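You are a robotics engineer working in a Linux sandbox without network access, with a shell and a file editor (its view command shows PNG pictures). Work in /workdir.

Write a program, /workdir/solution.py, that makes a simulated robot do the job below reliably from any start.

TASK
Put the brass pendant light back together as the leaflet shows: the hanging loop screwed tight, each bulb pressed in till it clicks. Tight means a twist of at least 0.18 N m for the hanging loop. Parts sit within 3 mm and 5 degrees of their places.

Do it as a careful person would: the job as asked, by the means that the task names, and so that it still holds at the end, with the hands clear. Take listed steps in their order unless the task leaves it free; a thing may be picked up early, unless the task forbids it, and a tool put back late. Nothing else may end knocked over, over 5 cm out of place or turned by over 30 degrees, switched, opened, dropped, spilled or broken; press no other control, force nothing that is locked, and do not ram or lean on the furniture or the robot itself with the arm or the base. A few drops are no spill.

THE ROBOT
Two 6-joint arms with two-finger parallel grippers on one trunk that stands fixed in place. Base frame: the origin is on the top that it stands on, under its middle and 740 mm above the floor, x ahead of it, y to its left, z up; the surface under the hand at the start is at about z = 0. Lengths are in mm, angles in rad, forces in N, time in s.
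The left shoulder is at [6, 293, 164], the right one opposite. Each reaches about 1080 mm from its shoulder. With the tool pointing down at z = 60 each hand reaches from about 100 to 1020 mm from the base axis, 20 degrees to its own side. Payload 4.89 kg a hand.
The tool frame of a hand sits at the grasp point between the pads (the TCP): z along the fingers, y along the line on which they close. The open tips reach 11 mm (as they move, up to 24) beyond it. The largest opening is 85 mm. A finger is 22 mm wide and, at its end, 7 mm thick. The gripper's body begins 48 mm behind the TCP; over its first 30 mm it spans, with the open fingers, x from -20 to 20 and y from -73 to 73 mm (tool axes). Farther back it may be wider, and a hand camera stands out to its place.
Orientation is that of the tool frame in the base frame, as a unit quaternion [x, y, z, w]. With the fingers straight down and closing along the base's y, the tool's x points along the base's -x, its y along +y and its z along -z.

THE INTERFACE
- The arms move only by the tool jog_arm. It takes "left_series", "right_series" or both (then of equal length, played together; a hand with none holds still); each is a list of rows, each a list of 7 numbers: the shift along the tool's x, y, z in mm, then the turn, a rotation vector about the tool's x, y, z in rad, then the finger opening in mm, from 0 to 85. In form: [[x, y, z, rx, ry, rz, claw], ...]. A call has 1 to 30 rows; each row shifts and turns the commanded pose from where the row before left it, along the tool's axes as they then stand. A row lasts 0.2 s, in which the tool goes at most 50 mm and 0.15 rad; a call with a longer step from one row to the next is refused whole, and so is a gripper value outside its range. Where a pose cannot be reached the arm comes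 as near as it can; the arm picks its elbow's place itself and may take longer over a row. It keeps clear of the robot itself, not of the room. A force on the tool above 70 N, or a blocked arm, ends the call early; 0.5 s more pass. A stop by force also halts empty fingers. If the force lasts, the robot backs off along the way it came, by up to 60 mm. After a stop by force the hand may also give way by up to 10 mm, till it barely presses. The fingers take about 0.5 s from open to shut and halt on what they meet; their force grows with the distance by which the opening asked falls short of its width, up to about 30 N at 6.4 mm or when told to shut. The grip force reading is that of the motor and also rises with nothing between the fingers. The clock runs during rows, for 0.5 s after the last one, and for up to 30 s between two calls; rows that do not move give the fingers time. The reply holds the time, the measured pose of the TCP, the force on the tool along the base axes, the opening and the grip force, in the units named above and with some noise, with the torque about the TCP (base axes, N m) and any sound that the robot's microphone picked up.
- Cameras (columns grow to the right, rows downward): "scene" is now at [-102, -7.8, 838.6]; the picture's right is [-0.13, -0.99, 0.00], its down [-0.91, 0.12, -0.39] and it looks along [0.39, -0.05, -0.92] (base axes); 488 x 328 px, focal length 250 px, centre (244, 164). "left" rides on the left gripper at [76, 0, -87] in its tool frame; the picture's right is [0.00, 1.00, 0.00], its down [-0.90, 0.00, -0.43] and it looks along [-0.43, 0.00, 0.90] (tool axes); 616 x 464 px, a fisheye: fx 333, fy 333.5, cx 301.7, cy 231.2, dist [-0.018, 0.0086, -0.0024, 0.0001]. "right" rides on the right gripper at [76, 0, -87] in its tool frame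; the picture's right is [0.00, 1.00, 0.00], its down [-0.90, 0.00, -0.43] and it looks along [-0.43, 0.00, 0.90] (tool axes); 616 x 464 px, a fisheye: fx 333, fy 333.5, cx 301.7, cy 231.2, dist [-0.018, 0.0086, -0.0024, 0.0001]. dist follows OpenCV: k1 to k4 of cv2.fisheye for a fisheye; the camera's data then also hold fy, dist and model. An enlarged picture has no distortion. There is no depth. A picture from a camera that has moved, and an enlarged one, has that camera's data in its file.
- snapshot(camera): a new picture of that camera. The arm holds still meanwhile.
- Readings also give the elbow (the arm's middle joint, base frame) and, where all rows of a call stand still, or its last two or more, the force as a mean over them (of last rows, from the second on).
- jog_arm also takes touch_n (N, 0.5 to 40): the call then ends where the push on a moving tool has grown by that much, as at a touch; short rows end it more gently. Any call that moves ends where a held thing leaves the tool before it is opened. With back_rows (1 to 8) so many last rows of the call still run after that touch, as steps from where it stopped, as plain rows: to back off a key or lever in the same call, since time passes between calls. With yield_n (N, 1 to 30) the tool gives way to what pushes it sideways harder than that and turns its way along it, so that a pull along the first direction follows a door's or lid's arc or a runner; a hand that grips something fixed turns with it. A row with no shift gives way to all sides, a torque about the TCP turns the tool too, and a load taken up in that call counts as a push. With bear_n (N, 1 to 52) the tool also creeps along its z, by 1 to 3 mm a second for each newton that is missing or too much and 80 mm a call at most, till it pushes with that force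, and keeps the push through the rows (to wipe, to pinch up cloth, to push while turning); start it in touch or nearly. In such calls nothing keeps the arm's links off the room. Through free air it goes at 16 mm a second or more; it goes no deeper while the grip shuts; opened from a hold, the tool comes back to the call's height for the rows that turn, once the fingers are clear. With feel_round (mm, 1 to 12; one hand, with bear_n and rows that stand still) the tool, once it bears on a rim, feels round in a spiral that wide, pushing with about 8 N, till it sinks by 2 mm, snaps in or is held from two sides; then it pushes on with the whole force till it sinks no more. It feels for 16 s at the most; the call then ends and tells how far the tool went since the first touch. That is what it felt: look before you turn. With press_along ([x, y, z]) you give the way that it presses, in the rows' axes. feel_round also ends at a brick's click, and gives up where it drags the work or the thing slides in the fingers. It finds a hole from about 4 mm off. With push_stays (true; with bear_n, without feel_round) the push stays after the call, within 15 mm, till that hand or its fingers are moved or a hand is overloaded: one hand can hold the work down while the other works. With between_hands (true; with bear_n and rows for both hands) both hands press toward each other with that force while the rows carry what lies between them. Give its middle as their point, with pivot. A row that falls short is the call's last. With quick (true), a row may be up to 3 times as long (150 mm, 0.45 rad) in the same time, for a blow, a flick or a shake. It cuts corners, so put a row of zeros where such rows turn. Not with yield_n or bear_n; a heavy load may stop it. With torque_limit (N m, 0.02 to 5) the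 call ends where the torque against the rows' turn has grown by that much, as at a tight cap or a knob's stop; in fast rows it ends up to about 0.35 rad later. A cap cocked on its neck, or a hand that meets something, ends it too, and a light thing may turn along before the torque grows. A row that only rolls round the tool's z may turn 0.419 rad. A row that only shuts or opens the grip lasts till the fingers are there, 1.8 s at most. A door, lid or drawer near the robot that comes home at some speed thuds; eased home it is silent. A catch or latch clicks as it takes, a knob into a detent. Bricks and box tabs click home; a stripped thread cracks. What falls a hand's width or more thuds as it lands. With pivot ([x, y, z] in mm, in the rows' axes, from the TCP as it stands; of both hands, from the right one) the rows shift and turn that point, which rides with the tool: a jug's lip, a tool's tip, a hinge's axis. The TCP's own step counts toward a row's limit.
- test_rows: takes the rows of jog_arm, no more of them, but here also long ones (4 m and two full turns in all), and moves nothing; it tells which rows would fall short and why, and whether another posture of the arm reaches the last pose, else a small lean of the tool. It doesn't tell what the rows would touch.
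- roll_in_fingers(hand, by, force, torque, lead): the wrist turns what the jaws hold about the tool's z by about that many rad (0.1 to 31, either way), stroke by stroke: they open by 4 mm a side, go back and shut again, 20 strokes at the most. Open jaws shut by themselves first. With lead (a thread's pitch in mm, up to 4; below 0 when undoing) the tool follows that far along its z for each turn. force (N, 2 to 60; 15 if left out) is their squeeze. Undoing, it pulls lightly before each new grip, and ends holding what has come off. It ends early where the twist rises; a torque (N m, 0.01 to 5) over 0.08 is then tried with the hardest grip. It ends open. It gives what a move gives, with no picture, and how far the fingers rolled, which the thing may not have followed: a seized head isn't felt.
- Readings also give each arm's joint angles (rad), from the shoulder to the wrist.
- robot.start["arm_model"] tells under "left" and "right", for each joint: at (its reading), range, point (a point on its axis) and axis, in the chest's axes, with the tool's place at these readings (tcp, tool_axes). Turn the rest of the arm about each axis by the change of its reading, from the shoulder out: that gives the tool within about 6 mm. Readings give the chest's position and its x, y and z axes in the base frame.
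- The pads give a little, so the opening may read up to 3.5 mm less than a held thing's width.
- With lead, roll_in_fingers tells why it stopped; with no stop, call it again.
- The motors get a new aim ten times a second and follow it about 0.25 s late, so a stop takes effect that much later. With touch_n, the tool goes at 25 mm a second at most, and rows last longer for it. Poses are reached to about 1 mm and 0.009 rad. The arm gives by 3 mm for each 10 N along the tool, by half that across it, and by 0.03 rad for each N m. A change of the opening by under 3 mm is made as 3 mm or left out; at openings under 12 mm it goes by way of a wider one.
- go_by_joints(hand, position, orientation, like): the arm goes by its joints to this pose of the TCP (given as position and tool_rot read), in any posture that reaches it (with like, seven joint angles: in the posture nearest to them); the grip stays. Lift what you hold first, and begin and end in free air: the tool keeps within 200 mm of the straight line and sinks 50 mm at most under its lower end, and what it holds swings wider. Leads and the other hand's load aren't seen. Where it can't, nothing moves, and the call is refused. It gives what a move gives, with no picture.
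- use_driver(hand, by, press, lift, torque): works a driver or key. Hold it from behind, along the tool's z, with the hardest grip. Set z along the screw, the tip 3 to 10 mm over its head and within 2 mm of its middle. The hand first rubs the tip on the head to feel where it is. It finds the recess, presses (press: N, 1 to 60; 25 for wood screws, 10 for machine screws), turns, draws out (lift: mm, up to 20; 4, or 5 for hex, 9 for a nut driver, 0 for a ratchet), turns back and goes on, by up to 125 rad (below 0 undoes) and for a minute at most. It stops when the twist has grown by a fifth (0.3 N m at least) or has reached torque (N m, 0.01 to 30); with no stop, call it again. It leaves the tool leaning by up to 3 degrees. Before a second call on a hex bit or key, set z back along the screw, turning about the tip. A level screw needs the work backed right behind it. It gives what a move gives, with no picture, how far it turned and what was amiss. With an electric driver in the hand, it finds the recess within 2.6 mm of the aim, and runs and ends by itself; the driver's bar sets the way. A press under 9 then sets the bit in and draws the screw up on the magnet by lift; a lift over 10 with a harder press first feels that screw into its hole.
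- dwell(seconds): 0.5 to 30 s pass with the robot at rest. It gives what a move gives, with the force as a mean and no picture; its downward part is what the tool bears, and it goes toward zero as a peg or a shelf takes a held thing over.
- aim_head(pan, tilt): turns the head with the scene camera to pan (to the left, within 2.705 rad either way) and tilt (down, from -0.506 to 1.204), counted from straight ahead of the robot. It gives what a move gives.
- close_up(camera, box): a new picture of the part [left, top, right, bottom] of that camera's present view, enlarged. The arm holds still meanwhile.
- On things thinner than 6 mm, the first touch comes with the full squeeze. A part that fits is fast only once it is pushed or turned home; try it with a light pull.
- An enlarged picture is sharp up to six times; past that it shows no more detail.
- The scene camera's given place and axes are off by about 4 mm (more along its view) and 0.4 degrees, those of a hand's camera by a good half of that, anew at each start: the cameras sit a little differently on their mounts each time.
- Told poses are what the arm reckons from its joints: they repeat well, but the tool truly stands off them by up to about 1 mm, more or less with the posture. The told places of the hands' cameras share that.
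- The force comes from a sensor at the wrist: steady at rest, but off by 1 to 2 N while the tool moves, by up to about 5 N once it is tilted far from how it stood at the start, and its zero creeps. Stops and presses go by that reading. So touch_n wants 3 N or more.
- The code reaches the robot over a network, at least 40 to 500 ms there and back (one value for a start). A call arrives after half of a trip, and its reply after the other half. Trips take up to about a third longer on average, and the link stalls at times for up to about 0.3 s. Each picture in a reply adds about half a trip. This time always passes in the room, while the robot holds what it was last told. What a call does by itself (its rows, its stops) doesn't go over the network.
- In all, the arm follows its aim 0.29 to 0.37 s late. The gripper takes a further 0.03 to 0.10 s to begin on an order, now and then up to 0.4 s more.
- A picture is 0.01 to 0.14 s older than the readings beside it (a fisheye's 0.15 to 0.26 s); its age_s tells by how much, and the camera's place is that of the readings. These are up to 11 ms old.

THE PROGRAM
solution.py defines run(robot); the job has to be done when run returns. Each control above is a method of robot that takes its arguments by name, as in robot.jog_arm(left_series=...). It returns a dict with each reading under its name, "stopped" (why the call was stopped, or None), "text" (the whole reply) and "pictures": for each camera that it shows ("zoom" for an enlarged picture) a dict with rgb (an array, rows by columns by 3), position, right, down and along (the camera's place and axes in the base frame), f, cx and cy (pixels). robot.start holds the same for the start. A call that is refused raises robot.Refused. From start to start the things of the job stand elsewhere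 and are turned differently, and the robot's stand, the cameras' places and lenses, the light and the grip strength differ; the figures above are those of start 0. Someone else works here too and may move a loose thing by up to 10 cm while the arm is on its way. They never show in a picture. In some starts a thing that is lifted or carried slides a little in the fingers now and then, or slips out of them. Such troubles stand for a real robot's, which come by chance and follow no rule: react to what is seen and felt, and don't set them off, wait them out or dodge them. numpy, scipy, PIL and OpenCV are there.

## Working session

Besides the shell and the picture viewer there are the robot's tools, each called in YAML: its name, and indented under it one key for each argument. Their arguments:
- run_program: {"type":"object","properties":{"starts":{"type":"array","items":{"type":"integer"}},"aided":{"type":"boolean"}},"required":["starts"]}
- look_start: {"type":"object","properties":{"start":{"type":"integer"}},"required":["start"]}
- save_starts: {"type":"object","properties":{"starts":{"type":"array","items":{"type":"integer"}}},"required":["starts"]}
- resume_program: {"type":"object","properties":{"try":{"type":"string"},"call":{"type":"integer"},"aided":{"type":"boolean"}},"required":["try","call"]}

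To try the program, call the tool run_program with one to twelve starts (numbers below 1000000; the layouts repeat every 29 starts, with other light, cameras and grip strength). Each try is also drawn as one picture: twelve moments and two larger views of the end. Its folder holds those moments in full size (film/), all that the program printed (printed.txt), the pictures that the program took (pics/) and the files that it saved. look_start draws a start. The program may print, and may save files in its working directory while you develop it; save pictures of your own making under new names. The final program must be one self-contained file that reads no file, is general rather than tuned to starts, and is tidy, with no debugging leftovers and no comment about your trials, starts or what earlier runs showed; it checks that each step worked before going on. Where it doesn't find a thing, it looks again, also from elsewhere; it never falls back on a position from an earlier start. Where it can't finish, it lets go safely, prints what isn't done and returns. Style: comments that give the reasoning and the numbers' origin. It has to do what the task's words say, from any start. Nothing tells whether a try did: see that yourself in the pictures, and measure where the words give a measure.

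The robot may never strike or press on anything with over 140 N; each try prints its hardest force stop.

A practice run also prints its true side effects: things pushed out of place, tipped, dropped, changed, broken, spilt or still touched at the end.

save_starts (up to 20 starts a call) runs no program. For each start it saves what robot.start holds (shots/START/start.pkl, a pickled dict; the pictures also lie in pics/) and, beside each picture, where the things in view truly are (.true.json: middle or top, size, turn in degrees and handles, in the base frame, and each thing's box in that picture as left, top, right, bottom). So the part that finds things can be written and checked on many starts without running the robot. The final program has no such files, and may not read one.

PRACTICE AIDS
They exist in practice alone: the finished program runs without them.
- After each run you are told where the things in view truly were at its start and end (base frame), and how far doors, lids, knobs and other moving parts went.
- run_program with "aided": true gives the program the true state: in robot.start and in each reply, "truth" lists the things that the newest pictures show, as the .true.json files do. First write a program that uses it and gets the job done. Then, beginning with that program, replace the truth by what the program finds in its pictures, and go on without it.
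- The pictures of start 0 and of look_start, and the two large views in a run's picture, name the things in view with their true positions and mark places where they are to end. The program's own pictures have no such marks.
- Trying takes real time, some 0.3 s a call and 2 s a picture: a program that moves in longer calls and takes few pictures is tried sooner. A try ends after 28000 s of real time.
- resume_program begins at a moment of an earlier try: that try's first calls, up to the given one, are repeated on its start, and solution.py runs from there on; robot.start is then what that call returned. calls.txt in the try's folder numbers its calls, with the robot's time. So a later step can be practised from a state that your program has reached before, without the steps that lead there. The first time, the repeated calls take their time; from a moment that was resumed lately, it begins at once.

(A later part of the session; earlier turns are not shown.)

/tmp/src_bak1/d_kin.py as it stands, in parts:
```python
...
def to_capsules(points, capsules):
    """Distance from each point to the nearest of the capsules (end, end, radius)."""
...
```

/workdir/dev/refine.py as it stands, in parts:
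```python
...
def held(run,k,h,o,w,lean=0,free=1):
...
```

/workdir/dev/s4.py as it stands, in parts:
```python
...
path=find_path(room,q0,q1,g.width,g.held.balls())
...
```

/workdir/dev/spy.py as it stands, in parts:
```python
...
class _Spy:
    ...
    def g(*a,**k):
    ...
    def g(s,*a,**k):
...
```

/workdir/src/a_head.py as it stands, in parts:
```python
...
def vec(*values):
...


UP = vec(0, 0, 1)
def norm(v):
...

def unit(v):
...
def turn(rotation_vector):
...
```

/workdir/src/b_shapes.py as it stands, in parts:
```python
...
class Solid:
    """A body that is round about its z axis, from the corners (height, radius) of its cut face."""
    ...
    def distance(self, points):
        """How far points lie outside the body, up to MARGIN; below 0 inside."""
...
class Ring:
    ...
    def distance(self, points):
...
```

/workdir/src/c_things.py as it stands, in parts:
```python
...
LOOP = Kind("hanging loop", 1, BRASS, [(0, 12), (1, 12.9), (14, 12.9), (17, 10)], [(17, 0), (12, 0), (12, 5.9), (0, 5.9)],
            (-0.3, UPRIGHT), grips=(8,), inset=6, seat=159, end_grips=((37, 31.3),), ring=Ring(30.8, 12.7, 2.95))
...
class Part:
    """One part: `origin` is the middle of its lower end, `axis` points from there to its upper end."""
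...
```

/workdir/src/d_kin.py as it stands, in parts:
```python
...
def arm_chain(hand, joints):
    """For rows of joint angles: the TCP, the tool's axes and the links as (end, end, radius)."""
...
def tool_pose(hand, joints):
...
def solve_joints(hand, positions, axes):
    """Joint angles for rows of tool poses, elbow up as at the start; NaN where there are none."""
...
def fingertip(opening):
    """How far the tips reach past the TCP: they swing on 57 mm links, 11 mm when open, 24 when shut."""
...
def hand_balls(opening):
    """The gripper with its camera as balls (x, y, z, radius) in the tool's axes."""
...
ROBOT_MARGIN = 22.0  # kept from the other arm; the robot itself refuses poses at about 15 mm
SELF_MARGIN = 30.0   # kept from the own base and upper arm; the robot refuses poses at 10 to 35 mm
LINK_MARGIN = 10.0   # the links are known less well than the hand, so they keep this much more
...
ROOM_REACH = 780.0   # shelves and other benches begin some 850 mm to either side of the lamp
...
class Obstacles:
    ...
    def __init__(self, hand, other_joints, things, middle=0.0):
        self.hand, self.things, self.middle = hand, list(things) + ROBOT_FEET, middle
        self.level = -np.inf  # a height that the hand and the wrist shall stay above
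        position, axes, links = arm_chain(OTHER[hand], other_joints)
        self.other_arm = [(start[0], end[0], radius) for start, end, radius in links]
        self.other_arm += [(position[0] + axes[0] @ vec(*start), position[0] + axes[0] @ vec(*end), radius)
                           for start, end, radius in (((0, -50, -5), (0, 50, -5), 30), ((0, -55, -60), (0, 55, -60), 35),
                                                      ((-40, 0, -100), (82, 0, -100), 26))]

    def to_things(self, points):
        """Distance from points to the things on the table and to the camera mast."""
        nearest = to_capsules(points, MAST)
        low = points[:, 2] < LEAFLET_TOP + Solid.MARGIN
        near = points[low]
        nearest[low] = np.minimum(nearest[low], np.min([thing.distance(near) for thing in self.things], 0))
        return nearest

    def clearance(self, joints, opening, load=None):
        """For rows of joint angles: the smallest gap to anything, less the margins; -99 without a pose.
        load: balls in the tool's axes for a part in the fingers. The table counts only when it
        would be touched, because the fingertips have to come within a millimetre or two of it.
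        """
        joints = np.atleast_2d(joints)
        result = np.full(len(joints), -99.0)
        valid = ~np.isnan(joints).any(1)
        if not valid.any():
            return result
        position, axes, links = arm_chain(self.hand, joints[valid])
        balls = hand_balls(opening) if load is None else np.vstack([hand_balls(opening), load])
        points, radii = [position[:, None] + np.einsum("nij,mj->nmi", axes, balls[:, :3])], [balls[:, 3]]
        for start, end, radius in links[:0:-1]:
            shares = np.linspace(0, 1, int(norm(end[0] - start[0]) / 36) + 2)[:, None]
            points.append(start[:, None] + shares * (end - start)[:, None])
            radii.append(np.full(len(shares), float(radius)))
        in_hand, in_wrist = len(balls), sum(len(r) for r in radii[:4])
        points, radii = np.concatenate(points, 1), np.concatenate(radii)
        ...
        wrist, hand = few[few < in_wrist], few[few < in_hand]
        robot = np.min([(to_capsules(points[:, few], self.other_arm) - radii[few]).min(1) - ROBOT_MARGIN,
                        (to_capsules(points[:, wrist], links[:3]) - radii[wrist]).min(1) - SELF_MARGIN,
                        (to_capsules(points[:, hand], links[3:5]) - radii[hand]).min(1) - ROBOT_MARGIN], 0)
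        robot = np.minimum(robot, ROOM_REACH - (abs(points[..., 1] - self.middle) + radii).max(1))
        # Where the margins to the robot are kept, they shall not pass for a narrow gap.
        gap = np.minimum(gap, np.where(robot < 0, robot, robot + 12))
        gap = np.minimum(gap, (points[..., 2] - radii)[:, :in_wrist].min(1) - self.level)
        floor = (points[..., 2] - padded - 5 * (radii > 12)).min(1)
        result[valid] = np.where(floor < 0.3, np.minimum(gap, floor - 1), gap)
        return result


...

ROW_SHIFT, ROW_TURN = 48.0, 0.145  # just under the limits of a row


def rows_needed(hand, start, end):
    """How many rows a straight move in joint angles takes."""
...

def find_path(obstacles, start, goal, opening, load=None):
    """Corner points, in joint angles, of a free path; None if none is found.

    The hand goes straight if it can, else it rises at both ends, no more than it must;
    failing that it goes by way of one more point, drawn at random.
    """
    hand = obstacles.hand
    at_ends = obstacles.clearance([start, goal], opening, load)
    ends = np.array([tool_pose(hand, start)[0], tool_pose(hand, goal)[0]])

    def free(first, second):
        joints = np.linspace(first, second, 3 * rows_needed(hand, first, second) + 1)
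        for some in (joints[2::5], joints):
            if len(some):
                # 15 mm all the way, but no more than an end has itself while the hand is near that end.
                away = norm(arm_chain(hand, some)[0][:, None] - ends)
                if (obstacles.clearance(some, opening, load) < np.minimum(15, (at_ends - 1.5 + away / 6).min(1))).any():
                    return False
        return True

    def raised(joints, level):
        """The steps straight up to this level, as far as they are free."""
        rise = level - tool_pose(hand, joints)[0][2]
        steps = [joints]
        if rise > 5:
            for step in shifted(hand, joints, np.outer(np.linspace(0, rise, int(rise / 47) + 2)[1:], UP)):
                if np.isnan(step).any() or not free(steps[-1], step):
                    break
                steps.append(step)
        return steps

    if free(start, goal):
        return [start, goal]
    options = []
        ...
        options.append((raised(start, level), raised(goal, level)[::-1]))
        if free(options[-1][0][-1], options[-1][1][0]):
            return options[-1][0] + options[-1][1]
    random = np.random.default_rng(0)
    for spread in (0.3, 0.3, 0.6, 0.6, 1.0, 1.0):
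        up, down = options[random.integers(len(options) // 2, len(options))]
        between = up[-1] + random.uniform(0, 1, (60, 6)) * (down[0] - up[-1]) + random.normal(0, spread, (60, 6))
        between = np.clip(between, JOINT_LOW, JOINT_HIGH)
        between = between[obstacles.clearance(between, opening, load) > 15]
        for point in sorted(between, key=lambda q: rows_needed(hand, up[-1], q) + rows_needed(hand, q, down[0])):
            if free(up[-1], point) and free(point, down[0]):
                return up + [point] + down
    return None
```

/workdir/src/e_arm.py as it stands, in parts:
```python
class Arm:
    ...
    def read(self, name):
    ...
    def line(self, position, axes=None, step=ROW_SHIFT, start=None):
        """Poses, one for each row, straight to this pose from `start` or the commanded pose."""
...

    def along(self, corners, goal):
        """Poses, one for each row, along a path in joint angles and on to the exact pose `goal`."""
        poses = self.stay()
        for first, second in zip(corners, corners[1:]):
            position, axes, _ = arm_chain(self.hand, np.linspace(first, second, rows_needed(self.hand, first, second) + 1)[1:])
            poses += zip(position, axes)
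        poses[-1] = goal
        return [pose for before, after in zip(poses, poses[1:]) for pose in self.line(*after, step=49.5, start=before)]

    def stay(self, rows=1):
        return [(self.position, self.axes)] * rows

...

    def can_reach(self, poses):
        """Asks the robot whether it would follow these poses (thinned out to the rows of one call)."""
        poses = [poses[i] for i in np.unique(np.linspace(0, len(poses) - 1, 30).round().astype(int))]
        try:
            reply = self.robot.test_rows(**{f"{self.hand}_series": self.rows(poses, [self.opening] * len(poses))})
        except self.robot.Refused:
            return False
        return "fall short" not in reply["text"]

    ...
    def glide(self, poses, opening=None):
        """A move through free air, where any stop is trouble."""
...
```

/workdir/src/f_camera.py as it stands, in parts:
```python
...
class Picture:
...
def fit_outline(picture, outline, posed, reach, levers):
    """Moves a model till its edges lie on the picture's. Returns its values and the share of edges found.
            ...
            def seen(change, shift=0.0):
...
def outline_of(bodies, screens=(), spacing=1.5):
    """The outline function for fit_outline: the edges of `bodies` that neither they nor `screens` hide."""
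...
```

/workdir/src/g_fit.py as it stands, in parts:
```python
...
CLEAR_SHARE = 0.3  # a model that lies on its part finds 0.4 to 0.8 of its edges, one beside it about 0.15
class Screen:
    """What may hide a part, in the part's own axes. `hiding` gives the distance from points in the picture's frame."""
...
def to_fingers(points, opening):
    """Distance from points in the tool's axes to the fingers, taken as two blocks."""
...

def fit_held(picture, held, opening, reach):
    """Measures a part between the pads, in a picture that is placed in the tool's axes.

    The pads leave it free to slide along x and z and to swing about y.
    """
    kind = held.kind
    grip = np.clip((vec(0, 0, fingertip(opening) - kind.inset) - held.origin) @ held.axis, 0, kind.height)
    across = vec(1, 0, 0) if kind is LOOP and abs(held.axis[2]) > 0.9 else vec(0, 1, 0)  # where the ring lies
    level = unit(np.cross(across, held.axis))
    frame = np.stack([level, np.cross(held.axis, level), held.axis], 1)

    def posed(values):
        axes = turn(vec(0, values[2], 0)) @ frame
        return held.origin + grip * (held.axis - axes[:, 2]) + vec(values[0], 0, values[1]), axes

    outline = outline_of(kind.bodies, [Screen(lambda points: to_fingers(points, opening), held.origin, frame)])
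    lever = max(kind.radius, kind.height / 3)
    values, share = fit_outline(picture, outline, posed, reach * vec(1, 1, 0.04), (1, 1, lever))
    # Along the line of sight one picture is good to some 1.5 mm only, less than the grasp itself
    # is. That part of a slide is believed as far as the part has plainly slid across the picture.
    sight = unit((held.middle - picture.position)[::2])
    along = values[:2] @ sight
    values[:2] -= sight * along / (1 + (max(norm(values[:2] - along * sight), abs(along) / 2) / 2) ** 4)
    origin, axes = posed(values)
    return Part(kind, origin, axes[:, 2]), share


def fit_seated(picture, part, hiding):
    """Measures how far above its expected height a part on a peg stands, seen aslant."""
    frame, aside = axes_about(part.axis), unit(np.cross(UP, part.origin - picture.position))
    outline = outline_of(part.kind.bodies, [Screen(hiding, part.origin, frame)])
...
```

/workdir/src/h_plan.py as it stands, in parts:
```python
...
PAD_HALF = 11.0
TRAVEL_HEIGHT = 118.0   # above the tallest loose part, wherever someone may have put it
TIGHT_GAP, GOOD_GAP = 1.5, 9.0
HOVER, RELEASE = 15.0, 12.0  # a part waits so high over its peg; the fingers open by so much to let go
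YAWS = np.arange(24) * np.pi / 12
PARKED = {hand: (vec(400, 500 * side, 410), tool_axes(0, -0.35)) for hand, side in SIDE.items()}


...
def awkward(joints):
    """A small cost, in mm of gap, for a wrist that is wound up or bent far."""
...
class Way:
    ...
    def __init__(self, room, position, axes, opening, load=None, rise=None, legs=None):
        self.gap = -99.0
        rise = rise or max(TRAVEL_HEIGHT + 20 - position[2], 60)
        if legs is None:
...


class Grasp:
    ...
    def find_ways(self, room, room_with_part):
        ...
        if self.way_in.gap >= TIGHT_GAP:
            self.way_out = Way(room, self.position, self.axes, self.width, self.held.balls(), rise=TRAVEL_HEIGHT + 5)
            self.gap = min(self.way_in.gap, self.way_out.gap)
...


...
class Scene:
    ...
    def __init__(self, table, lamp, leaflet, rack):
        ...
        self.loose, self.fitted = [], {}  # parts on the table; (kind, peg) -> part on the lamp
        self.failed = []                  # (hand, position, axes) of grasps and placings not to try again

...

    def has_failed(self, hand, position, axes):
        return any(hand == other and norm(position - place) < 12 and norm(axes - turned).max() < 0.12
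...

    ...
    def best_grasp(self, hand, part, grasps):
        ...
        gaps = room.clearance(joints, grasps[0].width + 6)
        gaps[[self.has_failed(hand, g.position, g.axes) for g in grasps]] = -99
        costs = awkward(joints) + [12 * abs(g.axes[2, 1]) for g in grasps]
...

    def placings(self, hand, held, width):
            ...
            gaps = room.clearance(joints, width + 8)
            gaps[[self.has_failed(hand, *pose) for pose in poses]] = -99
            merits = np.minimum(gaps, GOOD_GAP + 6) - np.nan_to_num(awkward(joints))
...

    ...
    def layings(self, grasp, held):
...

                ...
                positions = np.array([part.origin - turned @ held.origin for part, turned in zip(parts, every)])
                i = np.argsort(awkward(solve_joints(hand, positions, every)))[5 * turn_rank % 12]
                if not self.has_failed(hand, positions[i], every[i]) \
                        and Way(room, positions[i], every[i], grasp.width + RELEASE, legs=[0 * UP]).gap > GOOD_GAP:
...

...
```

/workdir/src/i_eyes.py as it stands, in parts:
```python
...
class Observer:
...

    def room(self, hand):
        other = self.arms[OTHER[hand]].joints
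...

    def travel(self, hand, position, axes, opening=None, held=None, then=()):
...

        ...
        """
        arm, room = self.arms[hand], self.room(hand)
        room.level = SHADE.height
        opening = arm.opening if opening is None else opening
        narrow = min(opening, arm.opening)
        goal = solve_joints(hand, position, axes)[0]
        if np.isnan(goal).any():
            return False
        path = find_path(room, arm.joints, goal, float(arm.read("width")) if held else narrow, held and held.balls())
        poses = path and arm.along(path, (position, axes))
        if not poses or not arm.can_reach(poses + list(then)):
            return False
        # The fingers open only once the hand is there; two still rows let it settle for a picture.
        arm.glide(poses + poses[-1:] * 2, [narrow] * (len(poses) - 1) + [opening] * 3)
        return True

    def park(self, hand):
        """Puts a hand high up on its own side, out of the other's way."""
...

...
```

```bash
cd /workdir; cp -r src /tmp/src_bak3; python3 - <<'EOF'
import re
def sub(f,a,b,n=1):
    s=open(f).read(); assert s.count(a)>=1,(f,a); 
    if n==1: assert s.count(a)==1,(f,a,s.count(a))
    open(f,'w').write(s.replace(a,b))
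f='src/d_kin.py'
sub(f,'''        self.level = -np.inf  # a height that the hand and the wrist shall stay above
''','')
sub(f,'''        nearest[low] = np.minimum(nearest[low], np.min([thing.distance(near) for thing in self.things], 0))
        return nearest
''','''        found = np.min([thing.distance(near) for thing in self.things], 0)
        nearest[low] = np.minimum(nearest[low], np.where(found < Solid.MARGIN - 1, found, np.inf))
        return nearest

    def arm_balls(self, joints, opening, load):
        """For rows of joint angles: the middles of balls that fill the arm, their radii, and the links.

        Also tells how many of the balls, from the first on, make up the hand, and the hand with the wrist.
        """
        position, axes, links = arm_chain(self.hand, joints)
        balls = hand_balls(opening) if load is None else np.vstack([hand_balls(opening), load])
        points, radii = [position[:, None] + np.einsum("nij,mj->nmi", axes, balls[:, :3])], [balls[:, 3]]
        for start, end, radius in links[:0:-1]:
            shares = np.linspace(0, 1, int(norm(end[0] - start[0]) / 36) + 2)[:, None]
            points.append(start[:, None] + shares * (end - start)[:, None])
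            radii.append(np.full(len(shares), float(radius)))
        return np.concatenate(points, 1), np.concatenate(radii), links, len(balls), sum(map(len, radii[:4]))

    def lowest(self, joints, opening, load=None):
        """For rows of joint angles: the height of the lowest point of the hand, its load and the wrist."""
        points, radii, _, _, in_wrist = self.arm_balls(joints, opening, load)
        return (points[..., 2] - radii)[:, :in_wrist].min(1)
''')
s=open(f).read()
a=s.index("        position, axes, links = arm_chain(self.hand, joints[valid])"); b=s.index("        floor = (points[..., 2] - padded")
s=s[:a]+'''        points, radii, links, in_hand, in_wrist = self.arm_balls(joints[valid], opening, load)
        padded = radii + LINK_MARGIN * (np.arange(len(radii)) >= in_hand)
        gap = (self.to_things(points.reshape(-1, 3)).reshape(points.shape[:2]) - padded).min(1)
        # Every fourth of the small balls is enough against the robot, with its wide margins.
        few = np.flatnonzero((radii > 9) | (np.arange(len(radii)) % 4 == 0))
        wrist, hand = few[few < in_wrist], few[few < in_hand]
        robot = np.min([(to_capsules(points[:, few], self.other_arm) - radii[few]).min(1) - ROBOT_MARGIN,
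                        (to_capsules(points[:, hand], links[3:5]) - radii[hand]).min(1) - ROBOT_MARGIN,
                        ROOM_REACH - (abs(points[..., 1] - self.middle) + radii).max(1)], 0)
        own = (to_capsules(points[:, wrist], links[:3]) - radii[wrist]).min(1) - SELF_MARGIN
        # Where the wide margins are kept, they shall not pass for a narrow gap. The one to the
        # arm's own base is less sure, so poses close to it stay second choice.
        gap = np.min([gap, np.where(robot < 0, robot, 3 * robot + 12), np.where(own < 0, own, 2 + own / 2 + own ** 2 / 60)], 0)
'''+s[b:]
a=s.index("def find_path(")
b=s.index("    def raised(joints, level):")
s=s[:a]+'''def find_path(obstacles, start, goal, opening, load=None):
    """Corner points, in joint angles, of a free path high over the loose parts; None if none is found.

    The hand goes straight if it can, else it rises at both ends, no more than it must;
    failing that it goes by way of one more point, drawn at random.
    """
    hand = obstacles.hand
    gaps, heights = obstacles.clearance([start, goal], opening, load), obstacles.lowest([start, goal], opening, load)
    ends = np.array([tool_pose(hand, start)[0], tool_pose(hand, goal)[0]])
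    if gaps[1] < 0:
        return None

    def free(first, second):
        joints = np.linspace(first, second, 3 * rows_needed(hand, first, second) + 1)
        for some in (joints[2::5], joints):
            if len(some):
                # Close to an end the path need only be as free and as high as that end itself.
                away = norm(arm_chain(hand, some)[0][:, None] - ends)
                gap = np.maximum(gaps + away / 6, np.minimum(gaps + away / 2, 0)).min(1) - 1.5
                height = (heights + away / 3).min(1) - 1.5
                if (obstacles.lowest(some, opening, load) < np.minimum(height, TRAVEL_HEIGHT)).any() \\
                        or (obstacles.clearance(some, opening, load) < np.minimum(gap, TRAVEL_GAP)).any():
                    return False
        return True

'''+s[b:]
s=s.replace("obstacles.clearance(between, opening, load) > 15]","obstacles.clearance(between, opening, load) > TRAVEL_GAP]")
s=s.replace('''ROW_SHIFT, ROW_TURN = 48.0, 0.145  # just under the limits of a row
''','''ROW_SHIFT, ROW_TURN = 48.0, 0.145  # just under the limits of a row
TRAVEL_HEIGHT = 115.0              # above the tallest loose part, wherever someone may have put it
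TRAVEL_GAP = 15.0
''')
s=s.rstrip('\n')+'''


def pace(obstacles, corners, opening, load=None):
    """Joint angles for each row of a path.

    The arm lags some 0.3 s and so cuts corners: it waits a row at each, and goes at half speed near things.
    """
    rows = []
    for first, second in zip(corners, corners[1:]):
        halves = np.linspace(first, second, 2 * rows_needed(obstacles.hand, first, second) + 1)[1:]
        keep = obstacles.clearance(halves, opening, load) < 2 * TRAVEL_GAP
        keep[1::2] = True
        rows += [*halves[keep], second]
    return np.array(rows)


'''
open(f,'w').write(s)
f='src/e_arm.py'
s=open(f).read()
a=s.index("    def along("); b=s.index("    def stay(")
s=s[:a]+'''    def along(self, joints, goal):
        """Poses, one for each row, through rows of joint angles; the last two make way for the exact pose `goal`."""
        poses = self.stay() + list(zip(*arm_chain(self.hand, joints)[:2]))[:-2] + [goal] * 2
        return [pose for before, after in zip(poses, poses[1:]) for pose in self.line(*after, step=49.5, start=before)]

'''+s[b:]
a=s.index("    def can_reach("); b=s.index("        try:\n            reply = self.robot.test_rows")
s=s[:a]+'''    def can_reach(self, *stretches):
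        """Asks the robot whether it would follow these lists of poses (thinned out to the 30 rows of one call)."""
        stretches = [poses for poses in stretches if len(poses)]
        poses = [poses[i] for poses in stretches
                 for i in np.unique(np.linspace(len(poses) - 1, 0, 30 // len(stretches)).round().astype(int))]
'''+s[b:]
open(f,'w').write(s)
EOF
cat dev/lib.py | head -80; cat dev/p1.py dev/par.sh dev/s4.py; ls runs | tail -12
```

```text
import glob, os, sys
os.environ["OMP_NUM_THREADS"]=os.environ["OPENBLAS_NUM_THREADS"]="1"
for _f in sorted(glob.glob('/workdir/src/[a-x]_*.py')): exec(compile(open(_f).read(),_f,'exec'),globals())
np.set_printoptions(precision=2, suppress=True, linewidth=170)
import pickle, json, time
from mont import mont
def loadpic(path):
    p=json.load(open(path+'.json')); p['rgb']=cv2.imread(path+'.png')[:,:,::-1].copy(); return Picture(p)
def rundir(n): return glob.glob(f'/workdir/runs/{n:03d}_*')[0]
def runpic(n,k): return loadpic(glob.glob(f'{rundir(n)}/pics/{k:03d}_*.png')[0][:-4])
def startof(s): return pickle.load(open(f'/workdir/shots/{s}/start.pkl','rb'))
def mounted(pic,mount):
    "told camera pose -> calibrated"
    R=pic.axes@MOUNT_AXES.T; tcp=pic.position-R@MOUNT
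    return pic.placed(tcp+R@mount[0],R@mount[1]),tcp,R
def draw(pic,outline,origin,axes,im=None,col=(0,0,255),gain=1.):
    if im is None: im=np.clip(pic.rgb[:,:,::-1]*gain,0,255).astype(np.uint8).copy()
    P,_=outline((pic.position-origin)@axes)
    for u,v in pic.project(origin+P@axes.T): cv2.circle(im,(int(u*16),int(v*16)),14,col,-1,cv2.LINE_AA,4)
    return im
def label(im,t):
    cv2.putText(im,t,(4,im.shape[0]-8),0,.7,(0,255,255),2); return im
def runpics(n,M):
    "calibrated pictures of an experiment run: {call: (picture, readings)}"
    log=pickle.load(open(rundir(n)+'/log.pkl','rb')); fs=[f for f in sorted(glob.glob(rundir(n)+'/pics/*.png')) if '/000_' not in f][-len(log):]; out={}
    for f,(h,r) in zip(fs,log):
        p=loadpic(f[:-4]); R=p.axes@MOUNT_AXES.T
        out[int(os.path.basename(f)[:3])]=(p.placed(np.array(r[h+'_position'])+R@M[h][0],R@M[h][1]),r)
    return out
def mounts(s):
    st=startof(s); return {h:find_mount(Picture(st['pictures'][h]),st[h+'_width']) for h in SIDE}
def rect(pic,O,U,V,ur,vr,sc=3,grid=10,gain=1.,lab=2):
    us=np.arange(ur[0],ur[1],1/sc); vs=np.arange(vr[1],vr[0],-1/sc); uu,vv=np.meshgrid(us,vs)
    m=pic.project(np.array(O,float)+uu[...,None]*np.array(U,float)+vv[...,None]*np.array(V,float)).astype(np.float32)
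    im=np.clip(cv2.remap(pic.rgb[:,:,::-1].copy(),m[...,0],m[...,1],cv2.INTER_CUBIC)*gain,0,255).astype(np.uint8); o=im.copy()
    for u in range(int(np.ceil(ur[0]/grid))*grid,int(ur[1]),grid):
        x=int(round((u-ur[0])*sc)); cv2.line(o,(x,0),(x,o.shape[0]),(0,255,255) if u%(grid*lab)==0 else (0,140,140))
    for v in range(int(np.ceil(vr[0]/grid))*grid,int(vr[1]),grid):
        y=int(round((vr[1]-v)*sc)); cv2.line(o,(0,y),(o.shape[1],y),(0,255,255) if v%(grid*lab)==0 else (0,140,140))
    o=cv2.addWeighted(o,.3,im,.7,0)
    for u in range(int(np.ceil(ur[0]/grid/lab))*grid*lab,int(ur[1]),grid*lab): cv2.putText(o,str(u),(int((u-ur[0])*sc)-8,12),0,.4,(0,255,0))
    for v in range(int(np.ceil(vr[0]/grid/lab))*grid*lab,int(vr[1]),grid*lab): cv2.putText(o,str(v),(0,int((vr[1]-v)*sc)+4),0,.4,(0,255,0))
    return o
def frame_of(held):
    level = unit(np.cross(vec(0, 1, 0), held.axis)); return np.stack([level, np.cross(held.axis, level), held.axis], 1)
def drawheld(p,f,w,gain=1.3):
    F=frame_of(f); return draw(p,outline_of(f.kind.bodies,[Fingers(w,f.origin,F)]),f.origin,F,gain=gain)
KIND={k.name:k for k in LEAFLET_ORDER}
LAY=json.load(open('/workdir/layouts.json'))
def truth_parts(s):
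    out=[]
    for t in (LAY[str(s%29)] if np.isscalar(s) else s):
        k=KIND.get(t['name'])
        if k is None: continue
        c=vec(*t['centre'])
        if k is BULB: ax=heading(np.radians(t['yaw']+180)); c[2]=9.55
        elif k is LOOP: ax=heading(np.radians(t['yaw']-90))*np.cos(.3)-UP*np.sin(.3); c[2]=9.3
        else: ax=UP; c[2]=k.height/2
        out.append(Part(k,c-ax*k.height/2,ax))
    return out
def truth_leaflet(s):
    t=[t for t in LAY[str(s%29)] if t['name']=='leaflet'][0]; yaw=np.radians(t['yaw']+90)
    return vec(*t['centre'][:2],0)-heading(yaw)*LEAFLET_DEPTH/2,yaw
def surveys():
    for d in sorted(glob.glob('/workdir/runs/01[78]_*'),key=lambda d:int(d.split('start')[1])):
        s=int(d.split('start')[1]); st,log=pickle.load(open(d+'/survey.pkl','rb'))
        M={h:find_mount(Picture(st['pictures'][h]),85) for h in SIDE}; out=[]
        for h,r,data,_ in log:
            p=Picture(data); R=p.axes@MOUNT_AXES.T
            out.append((h,r,p.placed(np.array(r[h+'_position'])+R@M[h][0],R@M[h][1])))
        yield s,out
LAMPS=json.load(open('/workdir/lamps.json'))
def truth_scene(s):
    c=vec(*LAMPS[str(s%29)]); sc=Scene(np.array([c+(-386,-604),c+(404,606)]),Lamp(c,0.),Leaflet(*truth_leaflet(s)),Box(vec(*(c+{27:(-54,-175),28:(-140,-222)}.get(s%29,(-70,-255))),0),0.,RACK_HALF,RACK_TOP)); sc.loose=truth_parts(s); return sc
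def short(k): return k.name.split()[-1]
def scene_of(d):
    def P(t): p=Part(KIND[t[0]],t[1],t[2]); p.ready=t[3]; return p
    sc=Scene(np.array(d['table']),Lamp(*d['lamp']),d['leaflet'] and Leaflet(np.array(d['leaflet'][0]),d['leaflet'][1]),d['rack'] and Box(np.array(d['rack'][0]),d['rack'][1],RACK_HALF,RACK_TOP))
    sc.loose=[P(t) for t in d['loose']]; sc.fitted={(KIND[t[0]],g):P(t) for g,t in d['fitted']}; return sc
def state(run,call): return pickle.load(open(f'/workdir/runs/{run}/states.pkl','rb'))[call]
from lib import *
for s in map(int,sys.argv[1:]):
    sc=truth_scene(s); t=time.time(); o=[]; n=0
    try:
        for kind in LEAFLET_ORDER:
            while sc.open_pegs(kind):
                g,on=sc.next_move(kind); p=g.part; rest=sc.changed(gone=[p]); n+=1
                if n>30: raise Trouble('endless')
                if on:
                    pl=rest.placings(g.hand,g.held,g.width)[0]; sc=rest.changed(fitted=[(kind,pl.peg)])
                    if g.merit<15 or g.gap<3.5 or kind is LOOP: o.append(f"{short(kind)}:{g.hand[0]}{np.degrees(lean_of(g.held)):.0f}m{g.merit:.0f}g{g.gap:.0f}p{pl.gap:.0f}")
                else:
                    l=rest.good_laying(g,g.held); sc=rest.changed(added=[l[2]])
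                    o.append(f"[{short(kind)}>{short(p.kind)} {g.hand[0]} w{g.width:.0f} t{np.degrees(np.arccos(-g.axes[2,2])):.0f} g{g.gap:.1f} by{norm(l[2].middle-p.middle):.0f}]")
    except Trouble as e: o.append(f'**{e}**')
    print(s,*o,f'{time.time()-t:.0f}s',flush=True)
#!/bin/bash
# par.sh script args...: splits the args over two processes
s=$1; shift; a=(); b=(); i=0; for x in "$@"; do if ((i++%2)); then b+=($x); else a+=($x); fi; done
cd /workdir/dev; timeout 560 python3 $s ${a[@]} > /tmp/o1 2>&1 & timeout 560 python3 $s ${b[@]} > /tmp/o2 2>&1; wait; cat /tmp/o1 /tmp/o2
from lib import *
st=state('019_start3',327); sc=scene_of(st); g,_=sc.next_move(BULB); sc=sc.changed(gone=[g.part]); pl=sc.placings('right',g.held,g.width)[0]; print(pl.peg,pl.yaw,pl.gap)
room=sc.room('right'); room.level=100
q0=solve_joints('right',g.position+g.way_out.corners[-1],g.axes)[0]; P=upright_pose(g.held,sc.lamp.peg(pl.peg)+131*UP,pl.yaw); q1=solve_joints('right',*P)[0]
path=find_path(room,q0,q1,g.width,g.held.balls())
for a,b in zip(path,path[1:]):
    n=rows_needed('right',a,b); Q=np.linspace(a,b,4*n+1); pos,ax,_=arm_chain('right',Q); c=room.clearance(Q,g.width,g.held.balls())
    print(n,'rows'); 
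    for i in range(0,len(Q),4): print('  ',pos[i].round(),ax[i][:,2],c[i:i+4].round())
018_start6
018_start7
018_start8
018_start9
019_start23
019_start3
019_start8
019_start9
020_start0
020_start1
020_start2
020_start3
```

```bash
cd /workdir; cat > dev/ed.py <<'EOF'
def sub(f,a,b):
    f='/workdir/'+f; s=open(f).read(); assert s.count(a)==1,(f,a,s.count(a)); open(f,'w').write(s.replace(a,b))
def between(f,a,b,new):
    f='/workdir/'+f; s=open(f).read(); assert s.count(a)==1,(f,a,s.count(a)); i=s.index(a); j=s.index(b,i) if b else len(s); open(f,'w').write(s[:i]+new+s[j:])
EOF
cd dev; python3 - <<'EOF'
from ed import *
f='src/h_plan.py'
sub(f,'''TRAVEL_HEIGHT = 118.0   # above the tallest loose part, wherever someone may have put it
TIGHT_GAP, GOOD_GAP = 1.5, 9.0
HOVER, RELEASE = 15.0, 12.0  # a part waits so high over its peg; the fingers open by so much to let go
''','''TIGHT_GAP, GOOD_GAP = 1.5, 9.0
SLIDE = 10.0                  # a carried part is given this much more room, as it may slide in the fingers
LIFT = TRAVEL_HEIGHT + SLIDE
HOVER, RELEASE = 25.0, 12.0   # a part waits so high over its peg; the fingers open by so much to let go
''')
sub(f,"rise=TRAVEL_HEIGHT + 5)","rise=LIFT)")
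sub(f,"rise = rise or max(TRAVEL_HEIGHT + 20 - position[2], 60)","rise = rise or max(TRAVEL_HEIGHT + 25 - position[2], 60)")
sub(f,"self.failed = []                  # (hand, position, axes) of grasps and placings not to try again","self.failed = []                  # (hand, joint angles) of grasps and placings not to try again")
between(f,"    def has_failed(","    def room(",'''    def note_failure(self, hand, position, axes):
        self.failed.append((hand, solve_joints(hand, position, axes)[0]))

    def has_failed(self, hand, joints):
        """For rows of joint angles: whether an attempt has failed with the arm standing so, whatever the hand's roll."""
        before = np.reshape([other[:5] for side, other in self.failed if side == hand], (-1, 1, 5))
        return (abs(before - np.atleast_2d(joints)[:, :5]).max(2) < 0.1).any(0)

''')
sub(f,"gaps[[self.has_failed(hand, g.position, g.axes) for g in grasps]] = -99","gaps[self.has_failed(hand, joints)] = -99")
sub(f,"gaps[[self.has_failed(hand, *pose) for pose in poses]] = -99","gaps[self.has_failed(hand, joints)] = -99")
sub(f,'''                i = np.argsort(awkward(solve_joints(hand, positions, every)))[5 * turn_rank % 12]
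                if not self.has_failed(hand, positions[i], every[i]) \\''','''                joints = solve_joints(hand, positions, every)
                i = np.argsort(awkward(joints))[5 * turn_rank % 12]
                if not self.has_failed(hand, joints[i])[0] \\''')
f='src/i_eyes.py'
between(f,"        arm, room = self.arms[hand], self.room(hand)\n","    def park(",'''        arm, room = self.arms[hand], self.room(hand)
        opening = arm.opening if opening is None else opening
        narrow = min(opening, arm.opening)
        hand_with = (float(arm.read("width")), held.balls() + vec(0, 0, 0, SLIDE)) if held else (narrow,)
        path = find_path(room, arm.joints, solve_joints(hand, position, axes)[0], *hand_with)
        poses = path and arm.along(pace(room, path, *hand_with), (position, axes))
        if not poses or not arm.can_reach(poses, then):
            return False
        # The fingers open only once the hand is there; the still rows let it settle for a picture.
        arm.glide(poses + poses[-1:], [narrow] * (len(poses) - 2) + [opening] * 3)
        return True

''')
f='src/d_kin.py'
sub(f,'''    hand = obstacles.hand
    gaps, heights = obstacles.clearance([start, goal], opening, load), obstacles.lowest([start, goal], opening, load)
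    ends = np.array([tool_pose(hand, start)[0], tool_pose(hand, goal)[0]])
    if gaps[1] < 0:
        return None
''','''    hand, gaps = obstacles.hand, obstacles.clearance([start, goal], opening, load)
    if gaps[1] < 0:
        return None
    ends, heights = arm_chain(hand, [start, goal])[0], obstacles.lowest([start, goal], opening, load)
''')
f='src/g_fit.py'
between(f,"def fit_held(","def fit_seated(",'''def fit_held(picture, held, opening, downs):
    """Measures a part between the pads, in a picture that is placed in the tool's axes.

    The pads leave it free to slide along x and z and to swing about y. Its weight can only have
    drawn it along `downs`, the ways that were downward since it was last seen. A swing looks much
    like a slide along the line of sight, so it is believed only where no slide fits.
    """
    kind = held.kind
    grip = np.clip((vec(0, 0, fingertip(opening) - kind.inset) - held.origin) @ held.axis, 0, kind.height)
    across = vec(1, 0, 0) if kind is LOOP and abs(held.axis[2]) > 0.9 else vec(0, 1, 0)  # where the ring lies
    level = unit(np.cross(across, held.axis))
    frame = np.stack([level, np.cross(held.axis, level), held.axis], 1)

    def fit(guess, reach):
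        def posed(values):
            axes = turn(vec(0, values[2:].sum(), 0)) @ frame
            return held.origin + guess + grip * (held.axis - axes[:, 2]) + vec(values[0], 0, values[1]), axes

        outline = outline_of(kind.bodies, [Screen(lambda points: to_fingers(points, opening), held.origin + guess, frame)])
        values, share = fit_outline(picture, outline, posed, reach, (1, 1, max(kind.radius, kind.height / 3))[:len(reach)])
        origin, axes = posed(values)
        return Part(kind, origin, axes[:, 2]), share

    found, share = fit(0 * UP, (3, 3))
    slid = max((fit(length * down, (4.5, 4.5)) for down in downs for length in (6, 13, 20)), key=lambda pair: pair[1])
    found, share = slid if slid[1] > share + 0.04 else (found, share)
    if share < CLEAR_SHARE:
        return max((found, share), fit(0 * UP, (12, 12, 0.5)), key=lambda pair: pair[1])
    # Along the line of sight one picture is good to some 1.5 mm only, less than the grasp itself
    # is. That part of a slide is believed as far as the part has plainly slid across the picture.
    slide, sight = found.origin - held.origin, unit((held.middle - picture.position) * (1, 0, 1))
    along = slide @ sight
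    found.origin -= sight * along / (1 + (max(norm(slide - along * sight), abs(along) / 2) / 2) ** 4)
    return found, share


''')
EOF
cat slides.py; ls ../runs/019_start3 | head -30 | tr '\n' ' '; ls ../runs/019_start3/pics | head; grep -h "roll" ../runs/019_start8/log.txt
```

```text
import re,sys,numpy as np,glob
for f in sys.argv[1:]:
    L=open(f+'/log.txt').read().split('\n')
    for i,l in enumerate(L):
        if ' held ' in l and 'reach 12' in l:
            v=[np.array(m.split(),float) for m in re.findall(r'\[([-\d. ]+)\]',l+L[i-1])]
            if len(v)==4 and max(np.abs(x).max() for x in v)>2.4: print(f[4:],L[i-1][:5],L[i-1][20:].replace('true-est','te'),'\n       ',l[20:].replace('true-est','te'))
calls.txt film film.png log.txt o0025_peg.jpg o0028_peg.jpg o0031_peg.jpg o0034_peg.jpg o0039_peg.jpg o0042_peg.jpg o0045_peg.jpg o0048_peg.jpg o0052_rest.jpg o0056_rest.jpg o0060_held.jpg o0070_rest.jpg o0074_rest.jpg o0103_rest.jpg o0107_rest.jpg o0113_held.jpg o0119_seat.jpg o0123_rest.jpg o0127_rest.jpg o0133_held.jpg o0140_seat.jpg o0146_rest.jpg o0150_rest.jpg o0156_held.jpg o0162_seat.jpg o0176_rest.jpg 000_left.json
000_left.png
000_right.json
000_right.png
000_scene.json
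000_scene.png
006_left.json
006_left.png
009_left.json
009_left.png
 157  319.8       roll l {'by': 16, 'force': 25, 'torque': 0.32, 'lead': 1.5} at [299.9  70.1 181.1] F [-0.4  0.4  0.8] w 38.9 |  ['fingers rolled: 16.005', 'strokes: 7']
 158  381.4       roll l {'by': 16, 'force': 25, 'torque': 0.32, 'lead': 1.5} at [299.5  71.2 178.3] F [-0.4  0.4  0.6] w 39.1 | the twist at the wrist rose to the torque asked for ['fingers rolled: 12.549', 'strokes: 7', 'stopped: the twist at the wrist rose to the torque asked for']
```

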